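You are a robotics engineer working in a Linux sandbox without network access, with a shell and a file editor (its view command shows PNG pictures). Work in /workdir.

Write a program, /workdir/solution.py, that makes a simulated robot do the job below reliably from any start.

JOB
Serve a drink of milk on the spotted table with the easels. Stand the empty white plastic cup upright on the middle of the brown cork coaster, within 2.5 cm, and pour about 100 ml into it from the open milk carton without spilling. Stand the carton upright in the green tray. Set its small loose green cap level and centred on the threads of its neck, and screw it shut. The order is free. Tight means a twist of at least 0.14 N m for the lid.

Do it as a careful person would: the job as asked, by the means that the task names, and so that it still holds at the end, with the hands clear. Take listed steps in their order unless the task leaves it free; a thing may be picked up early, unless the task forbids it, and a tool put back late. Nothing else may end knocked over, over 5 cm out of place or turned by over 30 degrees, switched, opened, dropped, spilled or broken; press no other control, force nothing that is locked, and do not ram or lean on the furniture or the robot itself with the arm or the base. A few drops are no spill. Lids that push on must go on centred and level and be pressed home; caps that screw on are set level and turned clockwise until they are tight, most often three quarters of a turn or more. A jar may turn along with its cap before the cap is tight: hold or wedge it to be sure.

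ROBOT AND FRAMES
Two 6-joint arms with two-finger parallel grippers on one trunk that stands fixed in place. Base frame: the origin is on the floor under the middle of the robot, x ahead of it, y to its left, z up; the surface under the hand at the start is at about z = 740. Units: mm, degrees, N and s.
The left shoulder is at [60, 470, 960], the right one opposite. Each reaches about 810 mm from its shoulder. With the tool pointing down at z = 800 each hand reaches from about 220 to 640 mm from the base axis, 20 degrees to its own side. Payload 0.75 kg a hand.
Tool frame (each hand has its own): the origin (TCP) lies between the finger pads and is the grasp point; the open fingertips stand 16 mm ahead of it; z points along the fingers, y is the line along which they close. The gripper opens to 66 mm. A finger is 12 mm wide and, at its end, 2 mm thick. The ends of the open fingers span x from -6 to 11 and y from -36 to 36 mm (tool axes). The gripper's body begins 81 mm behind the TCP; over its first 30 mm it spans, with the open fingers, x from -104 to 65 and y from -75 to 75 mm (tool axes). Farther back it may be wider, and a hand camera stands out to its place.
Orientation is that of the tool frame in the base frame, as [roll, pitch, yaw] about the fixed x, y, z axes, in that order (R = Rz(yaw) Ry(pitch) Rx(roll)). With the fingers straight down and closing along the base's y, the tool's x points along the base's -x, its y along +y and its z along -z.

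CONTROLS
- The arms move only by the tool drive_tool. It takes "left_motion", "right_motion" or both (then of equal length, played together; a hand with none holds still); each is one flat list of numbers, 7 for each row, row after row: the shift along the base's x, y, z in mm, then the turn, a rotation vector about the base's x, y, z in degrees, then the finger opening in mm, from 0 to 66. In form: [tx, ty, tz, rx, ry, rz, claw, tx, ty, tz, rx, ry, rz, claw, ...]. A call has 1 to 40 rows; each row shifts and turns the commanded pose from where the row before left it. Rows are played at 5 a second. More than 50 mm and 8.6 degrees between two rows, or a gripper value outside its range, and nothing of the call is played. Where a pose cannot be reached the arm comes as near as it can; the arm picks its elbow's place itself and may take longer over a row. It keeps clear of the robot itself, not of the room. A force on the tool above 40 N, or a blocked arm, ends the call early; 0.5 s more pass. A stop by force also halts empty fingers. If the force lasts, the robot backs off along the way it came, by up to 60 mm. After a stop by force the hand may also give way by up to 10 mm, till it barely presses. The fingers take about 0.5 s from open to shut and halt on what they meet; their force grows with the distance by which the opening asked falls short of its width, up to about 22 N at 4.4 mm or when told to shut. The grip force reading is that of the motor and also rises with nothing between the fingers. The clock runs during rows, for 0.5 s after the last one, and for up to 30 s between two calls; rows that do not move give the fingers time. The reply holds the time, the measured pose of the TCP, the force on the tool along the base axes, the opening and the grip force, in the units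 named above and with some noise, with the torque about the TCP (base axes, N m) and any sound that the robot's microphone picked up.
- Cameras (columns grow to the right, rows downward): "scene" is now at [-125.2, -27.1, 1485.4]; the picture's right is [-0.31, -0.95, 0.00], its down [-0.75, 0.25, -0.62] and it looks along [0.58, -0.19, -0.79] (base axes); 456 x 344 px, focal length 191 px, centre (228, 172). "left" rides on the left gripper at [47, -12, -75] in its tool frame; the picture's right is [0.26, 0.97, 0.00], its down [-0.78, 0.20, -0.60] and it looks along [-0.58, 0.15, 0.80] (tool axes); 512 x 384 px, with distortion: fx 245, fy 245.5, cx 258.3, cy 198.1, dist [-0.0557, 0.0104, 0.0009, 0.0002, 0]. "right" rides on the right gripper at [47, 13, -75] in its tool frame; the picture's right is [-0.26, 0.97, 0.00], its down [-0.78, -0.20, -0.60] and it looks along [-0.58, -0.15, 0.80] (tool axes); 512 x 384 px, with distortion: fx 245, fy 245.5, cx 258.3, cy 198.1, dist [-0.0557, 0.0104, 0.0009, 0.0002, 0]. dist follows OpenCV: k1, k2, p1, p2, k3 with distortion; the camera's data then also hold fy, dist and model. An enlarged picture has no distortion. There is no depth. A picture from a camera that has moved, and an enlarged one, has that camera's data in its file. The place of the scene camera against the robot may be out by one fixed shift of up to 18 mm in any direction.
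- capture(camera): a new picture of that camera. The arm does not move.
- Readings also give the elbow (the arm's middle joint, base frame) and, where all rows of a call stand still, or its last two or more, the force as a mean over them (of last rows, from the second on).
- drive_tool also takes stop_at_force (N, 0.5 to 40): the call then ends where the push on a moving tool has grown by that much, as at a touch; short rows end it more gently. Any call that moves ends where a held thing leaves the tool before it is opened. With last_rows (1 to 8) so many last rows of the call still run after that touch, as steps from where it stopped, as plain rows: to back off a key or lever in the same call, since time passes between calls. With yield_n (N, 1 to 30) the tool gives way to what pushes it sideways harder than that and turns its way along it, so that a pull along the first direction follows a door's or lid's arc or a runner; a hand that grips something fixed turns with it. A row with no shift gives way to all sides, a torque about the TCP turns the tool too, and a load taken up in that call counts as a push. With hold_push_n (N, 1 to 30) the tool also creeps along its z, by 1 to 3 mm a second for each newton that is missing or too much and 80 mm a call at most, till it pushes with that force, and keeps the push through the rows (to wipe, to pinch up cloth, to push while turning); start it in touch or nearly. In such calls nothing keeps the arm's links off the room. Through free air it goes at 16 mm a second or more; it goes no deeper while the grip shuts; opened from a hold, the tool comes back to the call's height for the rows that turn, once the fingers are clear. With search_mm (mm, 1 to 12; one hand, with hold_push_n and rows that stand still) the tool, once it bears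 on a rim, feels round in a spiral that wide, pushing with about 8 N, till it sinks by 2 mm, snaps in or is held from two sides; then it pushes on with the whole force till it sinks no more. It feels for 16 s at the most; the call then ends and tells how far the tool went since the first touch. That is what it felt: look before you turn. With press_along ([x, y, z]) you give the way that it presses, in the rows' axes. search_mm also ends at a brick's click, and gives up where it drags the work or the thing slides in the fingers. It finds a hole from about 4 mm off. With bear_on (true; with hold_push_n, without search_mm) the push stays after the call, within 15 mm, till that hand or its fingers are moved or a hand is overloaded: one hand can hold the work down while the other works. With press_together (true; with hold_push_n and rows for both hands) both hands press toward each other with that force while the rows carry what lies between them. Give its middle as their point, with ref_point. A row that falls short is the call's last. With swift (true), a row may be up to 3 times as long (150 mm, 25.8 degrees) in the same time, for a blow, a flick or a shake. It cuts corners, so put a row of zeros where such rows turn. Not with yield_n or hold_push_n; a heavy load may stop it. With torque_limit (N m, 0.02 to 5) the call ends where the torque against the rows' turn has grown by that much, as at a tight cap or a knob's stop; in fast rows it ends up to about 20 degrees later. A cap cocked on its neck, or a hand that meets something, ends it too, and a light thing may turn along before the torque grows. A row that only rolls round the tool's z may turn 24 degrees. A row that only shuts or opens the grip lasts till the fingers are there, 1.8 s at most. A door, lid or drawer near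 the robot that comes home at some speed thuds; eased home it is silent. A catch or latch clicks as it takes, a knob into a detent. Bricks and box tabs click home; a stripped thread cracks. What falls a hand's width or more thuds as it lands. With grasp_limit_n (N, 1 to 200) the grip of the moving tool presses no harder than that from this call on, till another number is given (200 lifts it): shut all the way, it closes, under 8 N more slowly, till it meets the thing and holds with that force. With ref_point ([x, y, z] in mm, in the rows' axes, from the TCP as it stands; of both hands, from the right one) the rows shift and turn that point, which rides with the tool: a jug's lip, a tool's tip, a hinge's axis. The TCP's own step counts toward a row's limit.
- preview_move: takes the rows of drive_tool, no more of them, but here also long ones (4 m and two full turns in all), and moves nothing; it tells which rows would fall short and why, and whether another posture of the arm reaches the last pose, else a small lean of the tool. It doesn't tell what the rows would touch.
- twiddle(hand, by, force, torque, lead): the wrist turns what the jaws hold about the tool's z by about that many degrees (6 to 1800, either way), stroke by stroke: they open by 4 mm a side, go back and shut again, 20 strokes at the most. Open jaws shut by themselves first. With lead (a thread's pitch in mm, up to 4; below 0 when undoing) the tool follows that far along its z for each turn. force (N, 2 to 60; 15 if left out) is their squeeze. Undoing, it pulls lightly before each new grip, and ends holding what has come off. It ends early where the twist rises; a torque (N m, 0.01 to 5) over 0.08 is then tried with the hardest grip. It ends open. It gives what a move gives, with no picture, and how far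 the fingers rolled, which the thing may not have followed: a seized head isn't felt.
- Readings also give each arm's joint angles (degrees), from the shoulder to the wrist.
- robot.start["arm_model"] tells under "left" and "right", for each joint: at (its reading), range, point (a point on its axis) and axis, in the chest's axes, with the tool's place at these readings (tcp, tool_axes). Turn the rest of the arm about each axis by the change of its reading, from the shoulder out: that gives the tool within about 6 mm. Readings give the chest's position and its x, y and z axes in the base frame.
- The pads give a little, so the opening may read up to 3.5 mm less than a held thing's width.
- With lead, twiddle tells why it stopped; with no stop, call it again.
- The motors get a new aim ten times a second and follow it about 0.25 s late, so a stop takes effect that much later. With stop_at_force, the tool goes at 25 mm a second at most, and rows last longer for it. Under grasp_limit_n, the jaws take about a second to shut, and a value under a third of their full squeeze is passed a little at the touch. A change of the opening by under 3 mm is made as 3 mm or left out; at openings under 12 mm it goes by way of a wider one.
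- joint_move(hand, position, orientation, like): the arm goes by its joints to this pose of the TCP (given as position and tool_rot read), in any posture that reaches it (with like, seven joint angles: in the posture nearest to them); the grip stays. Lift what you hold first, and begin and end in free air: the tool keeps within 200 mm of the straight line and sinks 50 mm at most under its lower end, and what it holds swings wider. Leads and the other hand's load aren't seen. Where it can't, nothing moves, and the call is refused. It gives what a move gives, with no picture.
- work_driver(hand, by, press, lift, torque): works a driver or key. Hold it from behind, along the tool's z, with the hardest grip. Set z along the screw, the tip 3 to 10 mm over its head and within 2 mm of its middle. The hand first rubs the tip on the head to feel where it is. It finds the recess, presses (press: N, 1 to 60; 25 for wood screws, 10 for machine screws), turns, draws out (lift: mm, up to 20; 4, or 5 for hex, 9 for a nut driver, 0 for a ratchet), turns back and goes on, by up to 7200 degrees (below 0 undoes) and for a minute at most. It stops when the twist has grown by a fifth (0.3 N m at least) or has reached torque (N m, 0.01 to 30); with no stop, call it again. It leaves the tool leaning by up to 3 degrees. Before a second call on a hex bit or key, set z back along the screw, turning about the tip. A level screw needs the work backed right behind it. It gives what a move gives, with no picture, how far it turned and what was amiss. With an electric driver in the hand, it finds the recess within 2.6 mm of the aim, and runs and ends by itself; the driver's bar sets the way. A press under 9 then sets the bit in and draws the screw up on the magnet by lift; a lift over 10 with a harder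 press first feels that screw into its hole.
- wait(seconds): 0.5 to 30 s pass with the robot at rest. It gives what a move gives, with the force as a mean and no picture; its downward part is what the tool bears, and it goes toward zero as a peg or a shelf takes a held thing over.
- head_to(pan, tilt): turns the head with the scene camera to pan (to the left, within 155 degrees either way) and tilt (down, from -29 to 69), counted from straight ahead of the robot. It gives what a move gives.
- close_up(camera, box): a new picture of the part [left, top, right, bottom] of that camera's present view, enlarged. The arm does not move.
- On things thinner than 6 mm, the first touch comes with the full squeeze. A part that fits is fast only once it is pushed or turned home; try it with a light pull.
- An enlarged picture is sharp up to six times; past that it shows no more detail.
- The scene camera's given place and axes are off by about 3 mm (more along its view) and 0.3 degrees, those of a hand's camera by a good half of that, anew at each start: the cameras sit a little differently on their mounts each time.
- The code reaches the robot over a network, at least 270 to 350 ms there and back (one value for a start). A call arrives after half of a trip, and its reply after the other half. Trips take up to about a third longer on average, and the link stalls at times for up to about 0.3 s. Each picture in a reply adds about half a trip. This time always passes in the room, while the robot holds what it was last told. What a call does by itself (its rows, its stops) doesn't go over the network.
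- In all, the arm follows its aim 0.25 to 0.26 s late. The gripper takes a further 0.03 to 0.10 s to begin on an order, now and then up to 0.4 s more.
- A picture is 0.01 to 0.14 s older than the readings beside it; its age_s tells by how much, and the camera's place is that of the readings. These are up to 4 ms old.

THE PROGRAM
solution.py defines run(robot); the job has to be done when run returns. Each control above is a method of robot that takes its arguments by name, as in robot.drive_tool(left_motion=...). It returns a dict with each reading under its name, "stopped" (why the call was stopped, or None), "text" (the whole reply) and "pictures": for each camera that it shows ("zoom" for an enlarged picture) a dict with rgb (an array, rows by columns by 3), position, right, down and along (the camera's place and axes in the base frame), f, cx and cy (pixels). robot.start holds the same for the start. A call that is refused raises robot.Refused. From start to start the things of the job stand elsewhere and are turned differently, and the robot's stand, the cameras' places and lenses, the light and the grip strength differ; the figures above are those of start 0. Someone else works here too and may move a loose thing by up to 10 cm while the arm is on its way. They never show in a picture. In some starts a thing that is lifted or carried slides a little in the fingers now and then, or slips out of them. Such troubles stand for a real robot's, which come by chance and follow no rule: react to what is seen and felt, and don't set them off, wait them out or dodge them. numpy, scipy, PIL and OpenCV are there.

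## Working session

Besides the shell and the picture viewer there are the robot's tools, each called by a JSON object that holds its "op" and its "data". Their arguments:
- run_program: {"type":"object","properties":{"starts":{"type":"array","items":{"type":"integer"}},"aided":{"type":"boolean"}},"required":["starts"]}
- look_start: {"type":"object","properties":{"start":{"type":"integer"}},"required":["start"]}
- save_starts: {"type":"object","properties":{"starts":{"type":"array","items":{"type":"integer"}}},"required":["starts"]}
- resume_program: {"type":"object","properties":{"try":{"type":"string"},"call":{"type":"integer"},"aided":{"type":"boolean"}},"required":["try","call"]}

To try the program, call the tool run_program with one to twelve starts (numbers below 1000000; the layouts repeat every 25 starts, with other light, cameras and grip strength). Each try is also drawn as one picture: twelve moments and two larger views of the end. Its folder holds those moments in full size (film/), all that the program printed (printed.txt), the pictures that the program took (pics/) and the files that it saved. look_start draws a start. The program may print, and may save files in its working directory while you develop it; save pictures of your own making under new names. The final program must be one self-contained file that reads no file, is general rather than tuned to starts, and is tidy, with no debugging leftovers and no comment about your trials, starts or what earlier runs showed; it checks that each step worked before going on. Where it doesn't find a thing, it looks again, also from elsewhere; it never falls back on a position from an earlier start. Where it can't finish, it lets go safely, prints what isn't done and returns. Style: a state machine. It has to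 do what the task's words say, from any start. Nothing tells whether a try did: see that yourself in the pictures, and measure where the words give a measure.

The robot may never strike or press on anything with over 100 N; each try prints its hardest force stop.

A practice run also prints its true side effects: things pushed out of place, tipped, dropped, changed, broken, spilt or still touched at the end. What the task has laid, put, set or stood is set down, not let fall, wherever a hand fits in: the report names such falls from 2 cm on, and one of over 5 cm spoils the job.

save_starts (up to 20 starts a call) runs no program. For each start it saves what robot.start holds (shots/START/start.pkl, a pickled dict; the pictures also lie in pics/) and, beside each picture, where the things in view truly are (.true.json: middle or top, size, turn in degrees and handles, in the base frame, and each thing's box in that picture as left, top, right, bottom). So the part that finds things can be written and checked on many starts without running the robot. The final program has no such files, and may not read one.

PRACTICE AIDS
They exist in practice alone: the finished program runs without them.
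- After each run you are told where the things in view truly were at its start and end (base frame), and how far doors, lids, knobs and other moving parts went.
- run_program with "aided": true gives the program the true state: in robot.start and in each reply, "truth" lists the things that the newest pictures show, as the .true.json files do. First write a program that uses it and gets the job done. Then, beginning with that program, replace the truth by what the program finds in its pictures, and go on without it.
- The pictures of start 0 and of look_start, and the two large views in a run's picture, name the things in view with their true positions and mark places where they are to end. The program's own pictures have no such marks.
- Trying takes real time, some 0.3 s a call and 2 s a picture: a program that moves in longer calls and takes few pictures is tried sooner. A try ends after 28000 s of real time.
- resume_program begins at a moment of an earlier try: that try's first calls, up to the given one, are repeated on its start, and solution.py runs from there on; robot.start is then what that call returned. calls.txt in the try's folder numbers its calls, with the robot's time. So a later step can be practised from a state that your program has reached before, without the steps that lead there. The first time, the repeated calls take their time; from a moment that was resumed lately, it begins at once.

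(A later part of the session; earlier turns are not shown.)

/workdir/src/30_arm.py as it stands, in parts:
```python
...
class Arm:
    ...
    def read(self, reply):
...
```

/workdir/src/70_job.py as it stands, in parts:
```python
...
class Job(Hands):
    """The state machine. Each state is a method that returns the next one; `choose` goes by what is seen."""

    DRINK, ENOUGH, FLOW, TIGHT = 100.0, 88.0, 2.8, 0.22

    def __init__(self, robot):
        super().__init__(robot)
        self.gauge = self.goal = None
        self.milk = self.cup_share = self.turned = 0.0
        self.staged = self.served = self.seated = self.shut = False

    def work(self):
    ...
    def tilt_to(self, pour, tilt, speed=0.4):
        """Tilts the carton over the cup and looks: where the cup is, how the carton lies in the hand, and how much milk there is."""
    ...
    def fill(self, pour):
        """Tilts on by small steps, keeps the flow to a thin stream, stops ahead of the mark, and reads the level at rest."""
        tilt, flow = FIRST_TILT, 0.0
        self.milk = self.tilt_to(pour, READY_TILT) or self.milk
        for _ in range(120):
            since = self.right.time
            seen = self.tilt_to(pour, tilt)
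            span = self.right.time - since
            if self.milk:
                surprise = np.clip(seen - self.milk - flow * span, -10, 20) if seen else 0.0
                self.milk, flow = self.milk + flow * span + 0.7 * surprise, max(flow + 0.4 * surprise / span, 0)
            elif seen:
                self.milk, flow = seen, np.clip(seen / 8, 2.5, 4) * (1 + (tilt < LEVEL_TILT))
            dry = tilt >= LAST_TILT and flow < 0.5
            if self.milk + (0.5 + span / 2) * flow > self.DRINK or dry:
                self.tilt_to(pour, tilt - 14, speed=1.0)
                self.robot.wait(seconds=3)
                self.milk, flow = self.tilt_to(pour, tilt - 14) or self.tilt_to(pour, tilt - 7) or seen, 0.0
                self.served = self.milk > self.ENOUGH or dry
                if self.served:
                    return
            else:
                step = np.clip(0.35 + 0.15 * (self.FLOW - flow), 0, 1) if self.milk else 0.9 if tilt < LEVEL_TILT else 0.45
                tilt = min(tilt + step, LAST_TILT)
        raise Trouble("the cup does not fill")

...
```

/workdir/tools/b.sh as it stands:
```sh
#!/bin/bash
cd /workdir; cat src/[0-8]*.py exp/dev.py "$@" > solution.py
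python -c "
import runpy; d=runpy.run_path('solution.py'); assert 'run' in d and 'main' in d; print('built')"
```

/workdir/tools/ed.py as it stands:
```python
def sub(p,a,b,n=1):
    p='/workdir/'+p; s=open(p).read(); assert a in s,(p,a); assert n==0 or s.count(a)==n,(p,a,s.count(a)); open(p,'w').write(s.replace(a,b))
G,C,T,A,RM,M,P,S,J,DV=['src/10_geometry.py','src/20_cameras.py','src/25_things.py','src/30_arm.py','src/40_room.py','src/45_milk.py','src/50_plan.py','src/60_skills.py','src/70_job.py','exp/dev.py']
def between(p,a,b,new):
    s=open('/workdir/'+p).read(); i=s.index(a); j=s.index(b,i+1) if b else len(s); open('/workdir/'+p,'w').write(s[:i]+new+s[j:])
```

```bash
cd /workdir; grep -E "^\[(18[89]|19[0-9]|20[0-9]|30[5-9]|31[0-9]|32[0-9]|33[0-9]) " runs/047_start163/debug.txt | grep -E "cup |TILT|TROUBLE|==|fit CUP|MOVED" | cut -c1-170; echo; grep -E "^\[(1[5-9]|2[0-9]|3[0-9]|26[5-9]|27[0-9]) " runs/047_start137/debug.txt | cut -c1-210 | head -70
```

```text
[189 306]   cup sh 0.93 d [ 0.1 -0.1] ([317.0, -195.0, 786.0], 31.0, 0)
[190 306]   TILT 96.2 96.4 ml 30.5
[192 309]   cup sh 0.92 d [0.7 0.7] ([318.0, -194.0, 786.0], 31.0, 0)
[193 309]   TILT 96.4 96.7 ml 41.5
[194 309]    TRUTH MOVED plastic cup [318.0, -195.0, 786.0] -> [312.0, -207.0, 786.0] -5.0 0
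[195 311]   cup sh 0.31 d [-2.2 -0.9] ([312.0, -208.0, 786.0], -5.0, 0)
[195 311] !! TROUBLE the cup has left its place
[196 316] == recover cpu 50
[198 319] == survey cpu 50
[199 319]   fit CUP confirm sh 0.35 d [-0.4 -3.3  0.   0.  -0.   0. ] mid [ 321.7 -204.3  785.5] -44 0 true ([312.0, -209.0, 786.0], -5.0, 0)
[201 319]   search cup (array([ 318.3, -216.8,  740. ]), np.float64(0.93))
[202 319]   fit CUP confirm sh 0.97 d [-2.8  1.4  0.   0.  -0.   3. ] mid [ 315.5 -215.4  785.5] 2 0 true ([312.0, -209.0, 786.0], -5.0, 0)
[205 319] == pour cpu 51
[305 421]   TILT 98.1 98.7 ml 83.8
[307 424]   cup sh 0.92 d [0.1 0.1] ([312.0, -209.0, 786.0], -5.0, 0)
[308 424]   TILT 98.4 98.6 ml 92.7
[310 426]   cup sh 0.89 d [-0.1 -0. ] ([312.0, -209.0, 786.0], -5.0, 0)
[311 426]   TILT 98.7 98.5 ml 102.0
[312 426]    TRUTH MOVED plastic cup [312.0, -209.0, 786.0] -> [318.0, -203.0, 786.0] 3.0 0
[313 430]   cup sh 0.91 d [6.3 5.4] ([318.0, -203.0, 786.0], 3.0, 0)
[313 430] !! TROUBLE the cup has left its place
[314 434] == recover cpu 57
[316 437] == survey cpu 57
[317 437]   fit CUP confirm sh 0.86 d [ 6.7  5.3  0.   0.   0.  -2.2] mid [ 322.2 -210.1  785.5] 0 0 true ([318.0, -203.0, 786.0], 3.0, 0)
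[320 437] == pour cpu 57
[327 446]   fit CUP confirm sh 0.95 d [-0.1  0.1  0.   0.   0.   1.2] mid [ 322.1 -210.   785.5] 1 0 true ([318.0, -203.0, 786.0], 3.0, 0)
[329 450]   cup sh 0.95 d [-0.1 -0.1] ([318.0, -203.0, 786.0], 3.0, 0)
[330 450]   TILT 66.0 66.0 ml 96.7
[332 454]   cup sh 0.95 d [0.  0.1] ([318.0, -203.0, 786.0], 3.0, 0)
[333 454]   TILT 77.0 77.3 ml 102.0
[335 458]   cup sh 0.96 d [-0.  0.] ([318.0, -203.0, 786.0], 3.0, 0)
[336 458]   TILT 63.0 62.7 ml 100.7
[339 465]   cup sh 0.95 d [-0. -0.] ([318.0, -203.0, 786.0], 3.0, 0)

[15 55]   sight right True [-0.6  1.2 -2.3 -0.   0.3  0.1]
[16 55]   fit CARTON confirm sh 0.84 d [ 0.  0.  0.  0. -0.  0.] mid [520.4  19.2 841.8] 83 0 true ([508.0, 23.0, 842.0], -98.0, 0)
[18 59]   sight right True [ 0.1  1.  -0.2 -0.   0.1 -0.1]
[18 59]   fit CARTON aim sh 0.85 d [ 0.3  0.6  0.  -0.   0.   0.2] mid [520.7  19.8 841.8] 83 0 true ([508.0, 23.0, 842.0], -98.0, 0)
[19 63]   go r [520.7  19.8 960.3] gap [ 0.4  1.6 -0.1 -0.1 -0.   0.2] calls 1 open 66.0 F [0.3 0.6 0.4]
[20 63]   sight right True [ 0.3  1.   1.2 -0.  -0.  -0.1]
[20 63]   fit CARTON aim sh 0.63 d [ 1.6  1.6 -1.2  0.   0.  -0.1] mid [522.3  21.4 840.6] 83 0 true ([508.0, 23.0, 842.0], -98.0, 0)
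[24 72]   go r [522.3  21.4 952.6] gap [-0.3 -0.2 -1.  -0.1  0.2 -0.3] calls 4 open 66.0 F [5.2 3.6 0.7]
[25 72]   sight right True [ 0.2  1.   0.4  0.1 -0.  -0.1]
[25 72]   fit CARTON aim sh 0.53 d [-1.6 -2.   1.1 -0.   0.  -0.2] mid [520.7  19.4 841.7] 82 0 true ([508.0, 23.0, 842.0], -98.0, 0)
[26 75]   go r [520.7  19.4 934.2] gap [ 0.   2.3  4.6  0.5 -0.5  0.5] calls 1 open 66.0 F [-13.1 -10.5  -5.1]
[27 75]   sight right False [-0.2  1.1  0.9 -0.   0.   0. ]
[27 75]   fit CARTON aim sh 0.34 d [3.1 2.2 0.2 0.  0.  1.1] mid [523.8  21.6 841.9] 84 0 true ([508.0, 23.0, 842.0], -98.0, 0)
[27 75] !! TROUBLE the carton is not in front of the hand
[27 75] == recover cpu 55
[30 80]   grip r (66,) 66.0 0.0 moved [-0.2  0.1  0.3]
[31 84]   go r [522.   19.9 972.7] gap [-0.3  1.   0.9  0.3  0.2 -0.1] calls 1 open 66.0 F [ 2.3  1.9 -2.8]
[31 84] == survey cpu 56
[33 91]   fit CARTON confirm sh 0.83 d [-0. -0.  0.  0. -0. -0.] mid [520.4  19.2 841.8] 83 0 true ([508.0, 23.0, 842.0], -98.0, 0)
[34 91]   fit CUP confirm sh 0.95 d [-0.  -0.   0.  -0.  -0.  -0.8] mid [ 609.8 -106.   781.5] -1 0 true ([596.0, -101.0, 782.0], -69.0, 0)
[35 91]   fit TRAY confirm sh 0.48 d [-0.  0. -0.  0.  0.  0.] mid [455.  187.5 752.5] 0 0 true ([440.0, 190.0, 752.0], -90.0, 0)
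[36 91]   fit COASTER confirm sh 0.86 d [ 0.  0.  0. -0. -0.  0.] mid [440.9 -92.4 742. ] 82 0 true ([428.0, -88.0, 742.0], -8.0, 0)
[37 91]   fit CAP confirm sh 0.95 d [ 0.  -0.   0.   0.  -0.  -0.1] mid [412.5 315.7 745.5] 0 0 true ([400.0, 320.0, 745.0], 180.0, 0)
[37 91] == stage_carton cpu 56
[37 91]   pick right TOP_GRASPS[7] yaw 83 merit 14 [ 38.6  45.6  63.7  54.2  42.5 -76.4]
[39 130]   sight right True [ 0.2  1.3  1.1  0.  -0.  -0. ]
[265 482]   sight left True [-0.2  0.2 -0.1 -0.  -0.   0.1]
[265 482]   fit CAP g sh 1.00 d [-0.8  0.2  0.   0.  -0.   0. ] mid [411.4 316.3 767.3] 80 0 true ([399.0, 320.0, 768.0], 180.0, 0)
[265 482]   LOAD cap slide 0.5  tilt 0 [412.3 316.1 767.3] ([399.0, 320.0, 768.0], 180.0, 0)
[266 488]   go l [ 435.7  386.3 1033. ] gap [-1.5 -2.  -2.8 -0.   0.1 -0.5] calls 1 open 26.2 F [ 9.9 -1.5  5.3]
[267 488]   sight left True [ 0.   1.4 -0.6  0.2  0.1  0.3]
[267 488]   fit CAP g sh 1.00 d [-0.   0.9 -0.7 -0.  -0.  -0. ] mid [ 436.5  389.8 1022. ] 16 0 true ([424.0, 394.0, 1023.0], 116.0, 1)
[267 488]   LOAD cap slide 0.5  tilt 0 [ 436.5  388.9 1022.7] ([424.0, 394.0, 1023.0], 116.0, 1)
[268 488]   fit TRAY confirm sh 0.66 d [-0.1  0.1 -0.  -0.   0.   0.1] mid [454.9 185.6 752.5] 0 0 true ([440.0, 190.0, 752.0], -90.0, 0)
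[268 488]   carry merit 10  [array([ 455.8, -193.2,  960.8]), array([436.5, -13.7, 977.3]), array([417.1, 165.7, 993.7])] q [ 58.8  33.5 120.   68.9 -72.9 -91. ] burden 9.2
[269 495]   go r [ 455.8 -193.2  960.8] gap [ 0.2  1.8 -1.4 -0.3  0.   0.1] calls 1 open 60.2 F [ 3.2  4.8 -5.3]
[270 495]   fit CARTON_BODY loadsta sh 0.38 d [-0.   0.1 -0.2  0.  -0.   0.1] mid [ 460.9 -195.2  963.3] 10 65 true ([448.0, -190.0, 964.0], -169.0, 65)
[271 495]   fit CARTON g sh 0.85 d [-0.2  0.6  0.7  0.   0.1  0.4] mid [ 460.3 -194.8  964.3] 10 65 true ([448.0, -190.0, 964.0], -169.0, 65)
[271 495]   LOAD carton slide 6.7  tilt 65 [ 461.  -195.2  963.5] ([448.0, -190.0, 964.0], -169.0, 65)
[271 495] !! TROUBLE the arm can't follow that way
[271 495] == recover cpu 128
[272 497]   carry merit 25  [array([ 436.2,  389. , 1034.3]), array([ 435.9,  387.7, 1033.6]), array([ 435.6,  386.4, 1033. ])] q [12.   2.6 92.  -0.4 85.6 27.7] burden 7.5
[273 499]   go l [ 436.2  389.  1034.3] gap [ 0.2 -0.1  0.5 -0.1 -0.1  0. ] calls 1 open 26.2 F [10.6 -1.8  5.1]
[274 499]   sight left True [ 0.1  0.3  0.1 -0.  -0.   0. ]
[274 499]   fit CAP g sh 0.98 d [ 0.2  1.  -1.4 -0.  -0.   0. ] mid [ 435.5  389.7 1019.9] 16 0 true ([423.0, 393.0, 1021.0], 116.0, 1)
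[274 499]   LOAD cap slide 0.5  tilt 0 [ 435.3  388.7 1021.3] ([423.0, 393.0, 1021.0], 116.0, 1)
[275 502]   go l [ 435.6  386.4 1033. ] gap [ 1.7 -0.3  2.1 -0.  -0.5  0. ] calls 1 open 26.2 F [-1.3 -0.5 -4.5]
[276 502]   sight left True [-0.1  0.2 -0.1  0.  -0.  -0. ]
[276 502]   fit CAP g sh 1.00 d [ 0.3  1.  -1.7 -0.   0.   0. ] mid [ 433.3  387.1 1016.6] 15 1 true ([420.0, 391.0, 1018.0], 115.0, 1)
[276 502]   LEARN [ 0.6  0.9 -1.7] [ 0. -0. -0.]
[276 502]   LOAD cap slide 2.2 SLID tilt 1 [ 433.3  387.1 1016.6] ([420.0, 391.0, 1018.0], 115.0, 1)
[277 504] == survey cpu 128
[278 504]   fit CUP confirm sh 0.87 d [ 0.   0.1 -0.   0.  -0.   0.4] mid [443.6 -94.8 785.5] 106 0 true ([430.0, -90.0, 786.0], -36.0, 0)
[279 504]   fit TRAY confirm sh 0.48 d [-0.  2. -0.  0.  0.  0.] mid [454.9 187.6 752.5] 0 0 true ([440.0, 190.0, 752.0], -90.0, 0)
[279 504]   in_sight coaster 0.81
```

```bash
cd /workdir; cat > /tmp/e.py <<'E'
exec(open('/workdir/tools/ed.py').read())
sub(J,'''                self.tilt_to(pour, tilt - 14, speed=1.0)
                self.robot.wait(seconds=3)
                self.milk, flow = self.tilt_to(pour, tilt - 14) or self.tilt_to(pour, tilt - 7) or seen, 0.0
''','''                levels = [self.tilt_to(pour, tilt - back, speed=1.0) for back in (14, 11, 8)]
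                self.milk, flow = np.median([level for level in levels if level] or seen), 0.0
''')
sub(J,"100.0, 88.0, 2.8, 0.22","100.0, 92.0, 2.8, 0.22")
E
python /tmp/e.py && tools/b.sh
```

```text
built
```

{"op": "run_program", "data": {"starts": [200,202,203,205,207,208,214,216,218,219,221,224]}}

```text
start 200: the program ran to its end; ended at 521 s after 326 calls; force stops 0; side effects: none; picture: runs/048_start200/film.png
truly, at the start (base frame, mm): plastic cup middle [535.0, -242.0, 782.0], turned 17.0 degrees; cork coaster back middle [247.0, -226.0, 742.0], turned 143.0 degrees; long life milk carton middle [414.0, -154.0, 842.0], turned 52.0 degrees; finished tray top [340.0, 40.0, 744.0], turned -90.0 degrees; finished work tray middle [340.0, 40.0, 752.0], turned -90.0 degrees; lid middle [300.0, 170.0, 745.0], turned 180.0 degrees; near table easel board middle [573.0, 178.0, 909.0], turned to 56.2 degrees (shut 20.0, open 80.0); flower painting middle [540.0, 228.0, 885.0], turned -90.0 degrees; pencil sketch middle [405.0, -225.0, 740.0], its own corners [[396.0, -44.0, 740.0], [231.0, -173.0, 740.0], [414.0, -407.0, 741.0], [579.0, -278.0, 740.0]], 100% lying open; coloured pencil middle [278.0, -349.0, 744.0], turned -160.0 degrees; blank canvas middle [553.0, -582.0, 952.0], turned -90.0 degrees
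truly, at the end (base frame, mm): plastic cup middle [249.0, -229.0, 786.0], turned 37.0 degrees; cork coaster back middle [245.0, -225.0, 742.0], turned 148.0 degrees; long life milk carton middle [325.0, 39.0, 845.0], turned 90.0 degrees; blank canvas middle [553.0, -582.0, 952.0], turned -90.0 degrees; far table easel board middle [543.0, -572.0, 909.0], turned to 56.2 degrees (shut 20.0, open 80.0); pencil sketch middle [365.0, -685.0, 740.0], its own corners [[465.0, -585.0, 740.0], [255.0, -596.0, 740.0], [265.0, -785.0, 740.0], [474.0, -775.0, 740.0]], 100% lying open; coloured pencil middle [278.0, -349.0, 744.0], turned -160.0 degrees; lid middle [325.0, 39.0, 945.0], turned 168.0 degrees; flower painting middle [540.0, 228.0, 885.0], turned -90.0 degrees; near table easel board middle [573.0, 178.0, 909.0], turned to 56.2 degrees (shut 20.0, open 80.0)
truly, parts that move: near table easel board turns from 20 (shut) to 80 (open) degrees: 56.2 at the start, 56.2 to 56.2 on the way, 56.2 at the end; far table easel board turns from 20 (shut) to 80 (open) degrees: 56.2 at the start, 56.2 to 56.2 on the way, 56.2 at the end; far table easel stay turns from -45 (shut) to 60 (open) degrees: 0.2 at the start, 0.2 to 0.2 on the way, 0.2 at the end; near table easel stay turns from -45 (shut) to 60 (open) degrees: 0.2 at the start, 0.2 to 0.2 on the way, 0.2 at the end
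pour h180 s90 m22
Done: 97 ml served, carton shut and in the tray.
calls 326 t 518.6 cpu 52

start 202: the program ran to its end; ended at 573 s after 264 calls; force stops 0; side effects: finished tray was pushed out of place; picture: runs/048_start202/film.png
truly, at the start (base frame, mm): plastic cup middle [406.0, -167.0, 782.0], turned -30.0 degrees; cork coaster back middle [261.0, -182.0, 742.0], turned 92.0 degrees; long life milk carton middle [323.0, -52.0, 842.0], turned -14.0 degrees; finished tray top [340.0, 90.0, 744.0], turned -90.0 degrees; finished work tray middle [340.0, 90.0, 752.0], turned -90.0 degrees; near table easel board middle [573.0, 228.0, 909.0], turned to 56.2 degrees (shut 20.0, open 80.0); flower painting middle [539.0, 278.0, 885.0], turned -90.0 degrees; pencil sketch middle [405.0, -175.0, 740.0], its own corners [[396.0, 7.0, 740.0], [231.0, -123.0, 740.0], [414.0, -357.0, 741.0], [579.0, -227.0, 740.0]], 100% lying open; lid middle [300.0, 220.0, 745.0], turned -180.0 degrees; coloured pencil middle [278.0, -299.0, 744.0], turned -160.0 degrees; blank canvas middle [554.0, -532.0, 952.0], turned -90.0 degrees; far table easel board middle [543.0, -522.0, 909.0], turned to 56.2 degrees (shut 20.0, open 80.0)
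truly, at the end (base frame, mm): plastic cup middle [247.0, -225.0, 786.0], turned -2.0 degrees; cork coaster back middle [251.0, -217.0, 743.0], turned 78.0 degrees; long life milk carton middle [313.0, 100.0, 847.0], turned 80.0 degrees; finished tray top [412.0, -48.0, 744.0], turned -88.0 degrees; blank canvas middle [553.0, -532.0, 952.0], turned -90.0 degrees; far table easel board middle [543.0, -522.0, 909.0], turned to 56.2 degrees (shut 20.0, open 80.0); pencil sketch middle [365.0, -635.0, 740.0], its own corners [[465.0, -535.0, 740.0], [255.0, -546.0, 740.0], [265.0, -735.0, 740.0], [475.0, -724.0, 740.0]], 100% lying open; lid middle [300.0, 220.0, 745.0], turned -180.0 degrees; flower painting middle [557.0, 268.0, 885.0], turned -85.0 degrees; coloured pencil middle [279.0, -299.0, 744.0], turned -160.0 degrees; near table easel board middle [596.0, 221.0, 909.0], turned to 56.2 degrees (shut 20.0, open 80.0)
truly, parts that move: near table easel board turns from 20 (shut) to 80 (open) degrees: 56.2 at the start, 56.2 to 56.2 on the way, 56.2 at the end; far table easel board turns from 20 (shut) to 80 (open) degrees: 56.2 at the start, 56.2 to 56.2 on the way, 56.2 at the end; far table easel stay turns from -45 (shut) to 60 (open) degrees: 0.2 at the start, 0.2 to 0.2 on the way, 0.2 at the end; near table easel stay turns from -45 (shut) to 60 (open) degrees: 0.2 at the start, 0.2 to 0.2 on the way, 0.2 at the end
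set_carton: the carton did not come up with the hand
set_carton: the carton did not come up with the hand
survey: the carton can't be found
survey: the carton can't be found
survey: the carton can't be found
survey: the carton can't be found
survey: the carton can't be found
Not done: the cup holds only 0 ml; the carton is not in the tray; the cap is not screwed on
calls 264 t 572.4 cpu 102

start 203: the program ran to its end; ended at 485 s after 298 calls; force stops 0; side effects: none; picture: runs/048_start203/film.png
truly, at the start (base frame, mm): plastic cup middle [519.0, -115.0, 782.0], turned 115.0 degrees; cork coaster back middle [404.0, -236.0, 742.0], turned 168.0 degrees; long life milk carton middle [296.0, -140.0, 842.0], turned -45.0 degrees; finished tray top [336.0, 45.0, 744.0], turned 87.0 degrees; finished work tray middle [336.0, 45.0, 752.0], turned 87.0 degrees; lid middle [350.0, 170.0, 745.0], turned 180.0 degrees; flower painting middle [590.0, 228.0, 885.0], turned -90.0 degrees; near table easel board middle [623.0, 178.0, 909.0], turned to 56.2 degrees (shut 20.0, open 80.0); coloured pencil middle [328.0, -349.0, 744.0], turned -160.0 degrees; pencil sketch middle [455.0, -225.0, 740.0], its own corners [[446.0, -44.0, 740.0], [281.0, -173.0, 740.0], [464.0, -407.0, 741.0], [629.0, -278.0, 740.0]], 100% lying open
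truly, at the end (base frame, mm): plastic cup middle [401.0, -235.0, 786.0], turned 120.0 degrees; cork coaster back middle [403.0, -236.0, 742.0], turned 167.0 degrees; long life milk carton middle [317.0, 31.0, 845.0], turned -105.0 degrees; blank canvas middle [603.0, -582.0, 952.0], turned -90.0 degrees; far table easel board middle [593.0, -572.0, 909.0], turned to 56.2 degrees (shut 20.0, open 80.0); pencil sketch middle [415.0, -685.0, 740.0], its own corners [[515.0, -585.0, 740.0], [305.0, -596.0, 740.0], [315.0, -785.0, 740.0], [524.0, -775.0, 740.0]], 100% lying open; lid middle [317.0, 31.0, 945.0], turned -155.0 degrees; coloured pencil middle [328.0, -349.0, 744.0], turned -160.0 degrees
truly, parts that move: near table easel board turns from 20 (shut) to 80 (open) degrees: 56.2 at the start, 56.2 to 56.2 on the way, 56.2 at the end; far table easel board turns from 20 (shut) to 80 (open) degrees: 56.2 at the start, 56.2 to 56.2 on the way, 56.2 at the end; far table easel stay turns from -45 (shut) to 60 (open) degrees: 0.2 at the start, 0.2 to 0.2 on the way, 0.2 at the end
pour h90 s75 m25
Done: 102 ml served, carton shut and in the tray.
calls 298 t 482.7 cpu 47

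start 205: the program ran to its end; ended at 502 s after 304 calls; force stops 0; side effects: none; picture: runs/048_start205/film.png
truly, at the start (base frame, mm): plastic cup middle [478.0, -186.0, 782.0], turned -51.0 degrees; cork coaster back middle [253.0, -240.0, 742.0], turned -71.0 degrees; long life milk carton middle [324.0, -129.0, 842.0], turned 4.0 degrees; finished tray top [290.0, 40.0, 744.0], turned -90.0 degrees; finished work tray middle [290.0, 40.0, 752.0], turned -90.0 degrees; near table easel board middle [523.0, 178.0, 909.0], turned to 56.2 degrees (shut 20.0, open 80.0); flower painting middle [489.0, 228.0, 885.0], turned -90.0 degrees; lid middle [250.0, 170.0, 745.0], turned -180.0 degrees; pencil sketch middle [355.0, -225.0, 740.0], its own corners [[346.0, -43.0, 740.0], [181.0, -173.0, 740.0], [364.0, -407.0, 741.0], [529.0, -277.0, 740.0]], 100% lying open; blank canvas middle [504.0, -582.0, 952.0], turned -90.0 degrees; coloured pencil middle [228.0, -349.0, 744.0], turned -160.0 degrees; far table easel board middle [493.0, -572.0, 909.0], turned to 56.2 degrees (shut 20.0, open 80.0)
truly, at the end (base frame, mm): plastic cup middle [258.0, -239.0, 786.0], turned -15.0 degrees; cork coaster back middle [256.0, -239.0, 742.0], turned -72.0 degrees; long life milk carton middle [308.0, 44.0, 845.0], turned -120.0 degrees; finished tray top [290.0, 40.0, 744.0], turned -90.0 degrees; blank canvas middle [503.0, -582.0, 952.0], turned -90.0 degrees; far table easel board middle [493.0, -572.0, 909.0], turned to 56.2 degrees (shut 20.0, open 80.0); flower painting middle [489.0, 228.0, 885.0], turned -90.0 degrees; pencil sketch middle [315.0, -685.0, 740.0], its own corners [[415.0, -585.0, 740.0], [205.0, -596.0, 740.0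], [215.0, -785.0, 740.0], [425.0, -774.0, 740.0]], 100% lying open; lid middle [308.0, 44.0, 945.0], turned -36.0 degrees; coloured pencil middle [228.0, -349.0, 744.0], turned -160.0 degrees; near table easel board middle [523.0, 178.0, 909.0], turned to 56.2 degrees (shut 20.0, open 80.0)
truly, parts that move: near table easel board turns from 20 (shut) to 80 (open) degrees: 56.2 at the start, 56.2 to 56.2 on the way, 56.2 at the end; far table easel board turns from 20 (shut) to 80 (open) degrees: 56.2 at the start, 56.2 to 56.2 on the way, 56.2 at the end; far table easel stay turns from -45 (shut) to 60 (open) degrees: 0.2 at the start, 0.2 to 0.2 on the way, 0.2 at the end; near table easel stay turns from -45 (shut) to 60 (open) degrees: 0.2 at the start, 0.2 to 0.2 on the way, 0.2 at the end
pour h180 s75 m25
Done: 102 ml served, carton shut and in the tray.
calls 304 t 498.9 cpu 59

start 207: the program ran to its end; ended at 495 s after 313 calls; force stops 0; side effects: none; picture: runs/048_start207/film.png
truly, at the start (base frame, mm): plastic cup middle [435.0, -205.0, 782.0], turned 101.0 degrees; cork coaster back middle [316.0, -247.0, 742.0], turned 7.0 degrees; long life milk carton middle [301.0, -107.0, 842.0], turned 36.0 degrees; finished tray top [340.0, 40.0, 744.0], turned -90.0 degrees; finished work tray middle [340.0, 40.0, 752.0], turned -90.0 degrees; lid middle [300.0, 170.0, 745.0], turned 180.0 degrees; near table easel board middle [573.0, 178.0, 909.0], turned to 56.2 degrees (shut 20.0, open 80.0); flower painting middle [540.0, 228.0, 885.0], turned -90.0 degrees; pencil sketch middle [405.0, -225.0, 740.0], its own corners [[396.0, -44.0, 740.0], [231.0, -173.0, 741.0], [414.0, -407.0, 741.0], [579.0, -278.0,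 740.0]], 100% lying open; coloured pencil middle [278.0, -349.0, 744.0], turned -160.0 degrees
truly, at the end (base frame, mm): plastic cup middle [318.0, -249.0, 786.0], turned 100.0 degrees; cork coaster back middle [317.0, -247.0, 742.0], turned 8.0 degrees; long life milk carton middle [325.0, 26.0, 845.0], turned -76.0 degrees; blank canvas middle [553.0, -582.0, 952.0], turned -90.0 degrees; far table easel board middle [543.0, -572.0, 909.0], turned to 56.2 degrees (shut 20.0, open 80.0); pencil sketch middle [365.0, -685.0, 740.0], its own corners [[465.0, -585.0, 740.0], [255.0, -596.0, 740.0], [265.0, -785.0, 740.0], [474.0, -775.0, 740.0]], 100% lying open; coloured pencil middle [278.0, -349.0, 744.0], turned -160.0 degrees; flower painting middle [540.0, 228.0, 885.0], turned -90.0 degrees; lid middle [325.0, 26.0, 945.0], turned -148.0 degrees
truly, parts that move: near table easel board turns from 20 (shut) to 80 (open) degrees: 56.2 at the start, 56.2 to 56.2 on the way, 56.2 at the end; far table easel board turns from 20 (shut) to 80 (open) degrees: 56.2 at the start, 56.2 to 56.2 on the way, 56.2 at the end; far table easel stay turns from -45 (shut) to 60 (open) degrees: 0.2 at the start, 0.2 to 0.2 on the way, 0.2 at the end; near table easel stay turns from -45 (shut) to 60 (open) degrees: 0.2 at the start, 0.2 to 0.2 on the way, 0.2 at the end
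pour h70 s-60 m15
Done: 94 ml served, carton shut and in the tray.
calls 313 t 492.8 cpu 52

start 208: the program ran to its end; ended at 516 s after 300 calls; force stops 0; side effects: none; picture: runs/048_start208/film.png
truly, at the start (base frame, mm): plastic cup middle [598.0, -187.0, 782.0], turned 105.0 degrees; cork coaster back middle [377.0, -200.0, 742.0], turned -166.0 degrees; long life milk carton middle [431.0, -77.0, 842.0], turned -134.0 degrees; finished tray top [440.0, 90.0, 744.0], turned -90.0 degrees; coloured pencil middle [378.0, -299.0, 744.0], turned -160.0 degrees; pencil sketch middle [505.0, -175.0, 740.0], its own corners [[496.0, 6.0, 740.0], [331.0, -123.0, 741.0], [514.0, -357.0, 741.0], [679.0, -228.0, 740.0]], 100% lying open; blank canvas middle [653.0, -532.0, 952.0], turned -90.0 degrees; far table easel board middle [643.0, -522.0, 909.0], turned to 56.2 degrees (shut 20.0, open 80.0); finished work tray middle [440.0, 90.0, 752.0], turned -90.0 degrees; lid middle [400.0, 220.0, 745.0], turned 180.0 degrees
truly, at the end (base frame, mm): plastic cup middle [373.0, -195.0, 786.0], turned 109.0 degrees; cork coaster back middle [377.0, -200.0, 742.0], turned -166.0 degrees; long life milk carton middle [426.0, 101.0, 845.0], turned -109.0 degrees; lid middle [426.0, 101.0, 945.0], turned -155.0 degrees; pencil sketch middle [465.0, -635.0, 740.0], its own corners [[565.0, -535.0, 740.0], [355.0, -546.0, 740.0], [365.0, -736.0, 740.0], [575.0, -725.0, 740.0]], 100% lying open; blank canvas middle [653.0, -532.0, 952.0], turned -90.0 degrees; far table easel board middle [643.0, -522.0, 909.0], turned to 56.2 degrees (shut 20.0, open 80.0)
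truly, parts that move: far table easel board turns from 20 (shut) to 80 (open) degrees: 56.2 at the start, 56.2 to 56.2 on the way, 56.2 at the end; near table easel board turns from 20 (shut) to 80 (open) degrees: 56.2 at the start, 56.2 to 56.2 on the way, 56.2 at the end; near table easel stay turns from -45 (shut) to 60 (open) degrees: 0.2 at the start, 0.2 to 0.2 on the way, 0.2 at the end; far table easel stay turns from -45 (shut) to 60 (open) degrees: 0.2 at the start, 0.2 to 0.2 on the way, 0.2 at the end
pour h140 s90 m16
Done: 94 ml served, carton shut and in the tray.
calls 300 t 513.4 cpu 60

start 214: the program ran to its end; ended at 499 s after 310 calls; force stops 0; side effects: none; picture: runs/048_start214/film.png
truly, at the start (base frame, mm): plastic cup middle [369.0, -89.0, 782.0], turned 136.0 degrees; cork coaster back middle [310.0, -220.0, 742.0], turned 180.0 degrees; long life milk carton middle [246.0, -93.0, 842.0], turned 107.0 degrees; finished tray top [290.0, 90.0, 744.0], turned -90.0 degrees; pencil sketch middle [355.0, -175.0, 740.0], its own corners [[346.0, 7.0, 740.0], [181.0, -123.0, 741.0], [364.0, -357.0, 741.0], [529.0, -227.0, 740.0]], 100% lying open; near table easel board middle [523.0, 228.0, 909.0], turned to 56.2 degrees (shut 20.0, open 80.0); finished work tray middle [290.0, 90.0, 752.0], turned -90.0 degrees; flower painting middle [489.0, 278.0, 885.0], turned -90.0 degrees; coloured pencil middle [228.0, -299.0, 744.0], turned -160.0 degrees; lid middle [250.0, 220.0, 745.0], turned -180.0 degrees; far table easel board middle [493.0, -522.0, 909.0], turned to 56.2 degrees (shut 20.0, open 80.0); blank canvas middle [504.0, -532.0, 952.0], turned -90.0 degrees
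truly, at the end (base frame, mm): plastic cup middle [304.0, -216.0, 786.0], turned 155.0 degrees; cork coaster back middle [309.0, -219.0, 742.0], turned -178.0 degrees; long life milk carton middle [270.0, 76.0, 845.0], turned 74.0 degrees; blank canvas middle [503.0, -532.0, 952.0], turned -90.0 degrees; far table easel board middle [493.0, -522.0, 909.0], turned to 56.2 degrees (shut 20.0, open 80.0); flower painting middle [489.0, 278.0, 885.0], turned -90.0 degrees; lid middle [270.0, 76.0, 945.0], turned -113.0 degrees; pencil sketch middle [315.0, -635.0, 740.0], its own corners [[415.0, -535.0, 740.0], [205.0, -546.0, 740.0], [215.0, -735.0, 740.0], [425.0, -724.0, 740.0]], 100% lying open; near table easel board middle [523.0, 228.0, 909.0], turned to 56.2 degrees (shut 20.0, open 80.0); coloured pencil middle [228.0, -299.0, 744.0], turned -160.0 degrees
truly, parts that move: near table easel board turns from 20 (shut) to 80 (open) degrees: 56.2 at the start, 56.2 to 56.2 on the way, 56.2 at the end; far table easel board turns from 20 (shut) to 80 (open) degrees: 56.2 at the start, 56.2 to 56.2 on the way, 56.2 at the end; far table easel stay turns from -45 (shut) to 60 (open) degrees: 0.2 at the start, 0.2 to 0.2 on the way, 0.2 at the end; near table easel stay turns from -45 (shut) to 60 (open) degrees: 0.2 at the start, 0.2 to 0.2 on the way, 0.2 at the end
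pour h100 s75 m21
Done: 94 ml served, carton shut and in the tray.
calls 310 t 496.9 cpu 57

start 216: the program ran to its end; ended at 533 s after 301 calls; force stops 0; side effects: none; picture: runs/048_start216/film.png
truly, at the start (base frame, mm): plastic cup middle [560.0, -124.0, 782.0], turned 96.0 degrees; cork coaster back middle [409.0, -72.0, 742.0], turned 67.0 degrees; long life milk carton middle [439.0, 49.0, 842.0], turned 23.0 degrees; finished tray top [440.0, 190.0, 744.0], turned -90.0 degrees; finished work tray middle [440.0, 190.0, 752.0], turned -90.0 degrees; lid middle [400.0, 320.0, 745.0], turned 180.0 degrees; coloured pencil middle [378.0, -199.0, 744.0], turned -160.0 degrees; pencil sketch middle [505.0, -75.0, 740.0], its own corners [[496.0, 106.0, 740.0], [331.0, -23.0, 740.0], [514.0, -257.0, 741.0], [679.0, -128.0, 740.0]], 100% lying open; near table easel board middle [673.0, 328.0, 909.0], turned to 56.2 degrees (shut 20.0, open 80.0); flower painting middle [640.0, 378.0, 885.0], turned -90.0 degrees
truly, at the end (base frame, mm): plastic cup middle [414.0, -70.0, 786.0], turned 80.0 degrees; cork coaster back middle [409.0, -73.0, 742.0], turned 67.0 degrees; long life milk carton middle [406.0, 174.0, 845.0], turned 75.0 degrees; lid middle [406.0, 174.0, 945.0], turned -128.0 degrees; pencil sketch middle [465.0, -535.0, 740.0], its own corners [[565.0, -435.0, 740.0], [355.0, -446.0, 740.0], [365.0, -636.0, 740.0], [575.0, -625.0, 740.0]], 100% lying open; blank canvas middle [653.0, -432.0, 952.0], turned -90.0 degrees; far table easel board middle [643.0, -422.0, 909.0], turned to 56.2 degrees (shut 20.0, open 80.0); finished work tray middle [440.0, 190.0, 752.0], turned -90.0 degrees
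truly, parts that move: near table easel board turns from 20 (shut) to 80 (open) degrees: 56.2 at the start, 56.2 to 56.2 on the way, 56.2 at the end; far table easel board turns from 20 (shut) to 80 (open) degrees: 56.2 at the start, 56.2 to 56.2 on the way, 56.2 at the end; far table easel stay turns from -45 (shut) to 60 (open) degrees: 0.2 at the start, 0.2 to 0.2 on the way, 0.2 at the end
pour h170 s90 m13
Done: 102 ml served, carton shut and in the tray.
calls 301 t 529.6 cpu 73

start 218: the program ran to its end; ended at 515 s after 314 calls; force stops 0; side effects: none; picture: runs/048_start218/film.png
truly, at the start (base frame, mm): plastic cup middle [518.0, -189.0, 782.0], turned -75.0 degrees; cork coaster back middle [297.0, -186.0, 742.0], turned -34.0 degrees; long life milk carton middle [435.0, -70.0, 842.0], turned 18.0 degrees; finished tray top [340.0, 90.0, 744.0], turned -90.0 degrees; near table easel board middle [573.0, 228.0, 909.0], turned to 56.2 degrees (shut 20.0, open 80.0); finished work tray middle [340.0, 90.0, 752.0], turned -90.0 degrees; flower painting middle [540.0, 278.0, 885.0], turned -90.0 degrees; lid middle [300.0, 220.0, 745.0], turned 180.0 degrees; pencil sketch middle [405.0, -175.0, 740.0], its own corners [[396.0, 6.0, 740.0], [231.0, -123.0, 740.0], [414.0, -357.0, 741.0], [579.0, -228.0, 740.0]], 100% lying open; coloured pencil middle [278.0, -299.0, 744.0], turned -160.0 degrees; blank canvas middle [553.0, -532.0, 952.0], turned -90.0 degrees; far table easel board middle [543.0, -522.0, 909.0], turned to 56.2 degrees (shut 20.0, open 80.0)
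truly, at the end (base frame, mm): plastic cup middle [304.0, -185.0, 786.0], turned -86.0 degrees; cork coaster back middle [299.0, -185.0, 742.0], turned -34.0 degrees; long life milk carton middle [344.0, 96.0, 845.0], turned 47.0 degrees; blank canvas middle [553.0, -532.0, 952.0], turned -90.0 degrees; far table easel board middle [543.0, -522.0, 909.0], turned to 56.2 degrees (shut 20.0, open 80.0); lid middle [345.0, 96.0, 945.0], turned -150.0 degrees; pencil sketch middle [365.0, -635.0, 740.0], its own corners [[465.0, -535.0, 740.0], [255.0, -546.0, 740.0], [265.0, -735.0, 740.0], [475.0, -725.0, 740.0]], 100% lying open; flower painting middle [540.0, 278.0, 885.0], turned -90.0 degrees; near table easel board middle [573.0, 228.0, 909.0], turned to 56.2 degrees (shut 20.0, open 80.0); coloured pencil middle [278.0, -299.0, 744.0], turned -160.0 degrees
truly, parts that move: near table easel board turns from 20 (shut) to 80 (open) degrees: 56.2 at the start, 56.2 to 56.2 on the way, 56.2 at the end; far table easel board turns from 20 (shut) to 80 (open) degrees: 56.2 at the start, 56.2 to 56.2 on the way, 56.2 at the end; far table easel stay turns from -45 (shut) to 60 (open) degrees: 0.2 at the start, 0.2 to 0.2 on the way, 0.2 at the end; near table easel stay turns from -45 (shut) to 60 (open) degrees: 0.2 at the start, 0.2 to 0.2 on the way, 0.2 at the end
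pour h110 s75 m25
Done: 109 ml served, carton shut and in the tray.
calls 314 t 512.1 cpu 49

start 219: the program ran to its end; ended at 534 s after 320 calls; force stops 0; side effects: none; picture: runs/048_start219/film.png
truly, at the start (base frame, mm): plastic cup middle [569.0, -134.0, 782.0], turned -41.0 degrees; cork coaster back middle [395.0, -209.0, 742.0], turned 91.0 degrees; long life milk carton middle [342.0, -70.0, 842.0], turned 100.0 degrees; finished tray top [390.0, 90.0, 744.0], turned -90.0 degrees; finished work tray middle [390.0, 90.0, 752.0], turned -90.0 degrees; lid middle [350.0, 220.0, 745.0], turned -180.0 degrees; coloured pencil middle [328.0, -299.0, 744.0], turned -160.0 degrees; pencil sketch middle [455.0, -175.0, 740.0], its own corners [[446.0, 7.0, 740.0], [281.0, -123.0, 741.0], [464.0, -357.0, 741.0], [629.0, -227.0, 740.0]], 100% lying open; near table easel board middle [623.0, 228.0, 909.0], turned to 56.2 degrees (shut 20.0, open 80.0); flower painting middle [589.0, 278.0, 885.0], turned -90.0 degrees
truly, at the end (base frame, mm): plastic cup middle [396.0, -213.0, 786.0], turned -51.0 degrees; cork coaster back middle [394.0, -209.0, 742.0], turned 91.0 degrees; long life milk carton middle [392.0, 73.0, 845.0], turned 31.0 degrees; blank canvas middle [603.0, -532.0, 952.0], turned -90.0 degrees; far table easel board middle [593.0, -522.0, 909.0], turned to 56.2 degrees (shut 20.0, open 80.0); pencil sketch middle [415.0, -635.0, 740.0], its own corners [[515.0, -535.0, 740.0], [305.0, -546.0, 740.0], [315.0, -735.0, 740.0], [525.0, -724.0, 740.0]], 100% lying open; lid middle [392.0, 73.0, 945.0], turned -151.0 degrees; flower painting middle [589.0, 278.0, 885.0], turned -90.0 degrees; coloured pencil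 middle [328.0, -299.0, 744.0], turned -160.0 degrees
truly, parts that move: near table easel board turns from 20 (shut) to 80 (open) degrees: 56.2 at the start, 56.2 to 56.2 on the way, 56.2 at the end; far table easel board turns from 20 (shut) to 80 (open) degrees: 56.2 at the start, 56.2 to 56.2 on the way, 56.2 at the end; far table easel stay turns from -45 (shut) to 60 (open) degrees: 0.2 at the start, 0.2 to 0.2 on the way, 0.2 at the end; near table easel stay turns from -45 (shut) to 60 (open) degrees: 0.2 at the start, 0.2 to 0.2 on the way, 0.2 at the end
pour h100 s75 m13
Done: 99 ml served, carton shut and in the tray.
calls 320 t 531.5 cpu 48

start 221: the program ran to its end; ended at 493 s after 303 calls; force stops 0; side effects: none; picture: runs/048_start221/film.png
truly, at the start (base frame, mm): plastic cup middle [523.0, -204.0, 782.0], turned 112.0 degrees; cork coaster back middle [299.0, -258.0, 742.0], turned -88.0 degrees; long life milk carton middle [310.0, -151.0, 842.0], turned 9.0 degrees; finished tray top [340.0, 40.0, 744.0], turned -90.0 degrees; finished work tray middle [340.0, 40.0, 752.0], turned -90.0 degrees; lid middle [300.0, 170.0, 745.0], turned 180.0 degrees; near table easel board middle [573.0, 178.0, 909.0], turned to 56.2 degrees (shut 20.0, open 80.0); flower painting middle [540.0, 228.0, 885.0], turned -90.0 degrees; pencil sketch middle [405.0, -225.0, 740.0], its own corners [[396.0, -44.0, 740.0], [231.0, -173.0, 741.0], [414.0, -407.0, 741.0], [579.0, -278.0, 740.0]], 100% lying open; coloured pencil middle [278.0, -349.0, 744.0], turned -160.0 degrees; blank canvas middle [553.0, -582.0, 952.0], turned -90.0 degrees; far table easel board middle [543.0, -572.0, 909.0], turned to 56.2 degrees (shut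 20.0, open 80.0)
truly, at the end (base frame, mm): plastic cup middle [304.0, -259.0, 786.0], turned 105.0 degrees; cork coaster back middle [301.0, -256.0, 742.0], turned -89.0 degrees; long life milk carton middle [306.0, 39.0, 845.0], turned 60.0 degrees; blank canvas middle [553.0, -582.0, 952.0], turned -90.0 degrees; far table easel board middle [543.0, -572.0, 909.0], turned to 56.2 degrees (shut 20.0, open 80.0); pencil sketch middle [365.0, -685.0, 740.0], its own corners [[465.0, -585.0, 740.0], [255.0, -596.0, 740.0], [265.0, -785.0, 740.0], [474.0, -775.0, 740.0]], 100% lying open; lid middle [306.0, 39.0, 945.0], turned -155.0 degrees; coloured pencil middle [278.0, -349.0, 744.0], turned -160.0 degrees; flower painting middle [540.0, 228.0, 885.0], turned -90.0 degrees; near table easel board middle [573.0, 178.0, 909.0], turned to 56.2 degrees (shut 20.0, open 80.0)
truly, parts that move: near table easel board turns from 20 (shut) to 80 (open) degrees: 56.2 at the start, 56.2 to 56.2 on the way, 56.2 at the end; far table easel board turns from 20 (shut) to 80 (open) degrees: 56.2 at the start, 56.2 to 56.2 on the way, 56.2 at the end; far table easel stay turns from -45 (shut) to 60 (open) degrees: 0.2 at the start, 0.2 to 0.2 on the way, 0.2 at the end; near table easel stay turns from -45 (shut) to 60 (open) degrees: 0.2 at the start, 0.2 to 0.2 on the way, 0.2 at the end
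pour h200 s75 m25
Done: 105 ml served, carton shut and in the tray.
calls 303 t 490.6 cpu 50

start 224: the program ran to its end; ended at 580 s after 326 calls; force stops 0; side effects: none; picture: runs/048_start224/film.png
truly, at the start (base frame, mm): plastic cup middle [469.0, -243.0, 782.0], turned -14.0 degrees; cork coaster back middle [320.0, -200.0, 742.0], turned 178.0 degrees; long life milk carton middle [349.0, -96.0, 842.0], turned -73.0 degrees; finished tray top [290.0, 90.0, 744.0], turned -90.0 degrees; finished work tray middle [290.0, 90.0, 752.0], turned -90.0 degrees; near table easel board middle [523.0, 228.0, 909.0], turned to 56.2 degrees (shut 20.0, open 80.0); flower painting middle [489.0, 278.0, 885.0], turned -90.0 degrees; lid middle [250.0, 220.0, 745.0], turned -180.0 degrees; pencil sketch middle [355.0, -175.0, 740.0], its own corners [[346.0, 7.0, 740.0], [181.0, -123.0, 740.0], [364.0, -357.0, 741.0], [529.0, -227.0, 740.0]], 100% lying open; coloured pencil middle [228.0, -299.0, 744.0], turned -160.0 degrees; blank canvas middle [504.0, -532.0, 952.0], turned -90.0 degrees; far table easel board middle [493.0, -522.0, 909.0], turned to 56.2 degrees (shut 20.0, open 80.0)
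truly, at the end (base frame, mm): plastic cup middle [319.0, -195.0, 786.0], turned -11.0 degrees; cork coaster back middle [321.0, -200.0, 742.0], turned 178.0 degrees; long life milk carton middle [273.0, 75.0, 845.0], turned -106.0 degrees; blank canvas middle [503.0, -532.0, 952.0], turned -90.0 degrees; far table easel board middle [493.0, -522.0, 909.0], turned to 56.2 degrees (shut 20.0, open 80.0); flower painting middle [489.0, 278.0, 885.0], turned -90.0 degrees; pencil sketch middle [315.0, -635.0, 740.0], its own corners [[415.0, -535.0, 740.0], [205.0, -546.0, 740.0], [215.0, -735.0, 740.0], [425.0, -724.0, 740.0]], 100% lying open; lid middle [273.0, 75.0, 945.0], turned 65.0 degrees; near table easel board middle [523.0, 228.0, 909.0], turned to 56.2 degrees (shut 20.0, open 80.0); coloured pencil middle [228.0, -299.0, 744.0], turned -160.0 degrees
truly, parts that move: near table easel board turns from 20 (shut) to 80 (open) degrees: 56.2 at the start, 56.2 to 56.2 on the way, 56.2 at the end; far table easel board turns from 20 (shut) to 80 (open) degrees: 56.2 at the start, 56.2 to 56.2 on the way, 56.2 at the end; far table easel stay turns from -45 (shut) to 60 (open) degrees: 0.2 at the start, 0.2 to 0.2 on the way, 0.2 at the end; near table easel stay turns from -45 (shut) to 60 (open) degrees: 0.2 at the start, 0.2 to 0.2 on the way, 0.2 at the end
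pour h90 s75 m12
Done: 95 ml served, carton shut and in the tray.
calls 326 t 576.3 cpu 64
```

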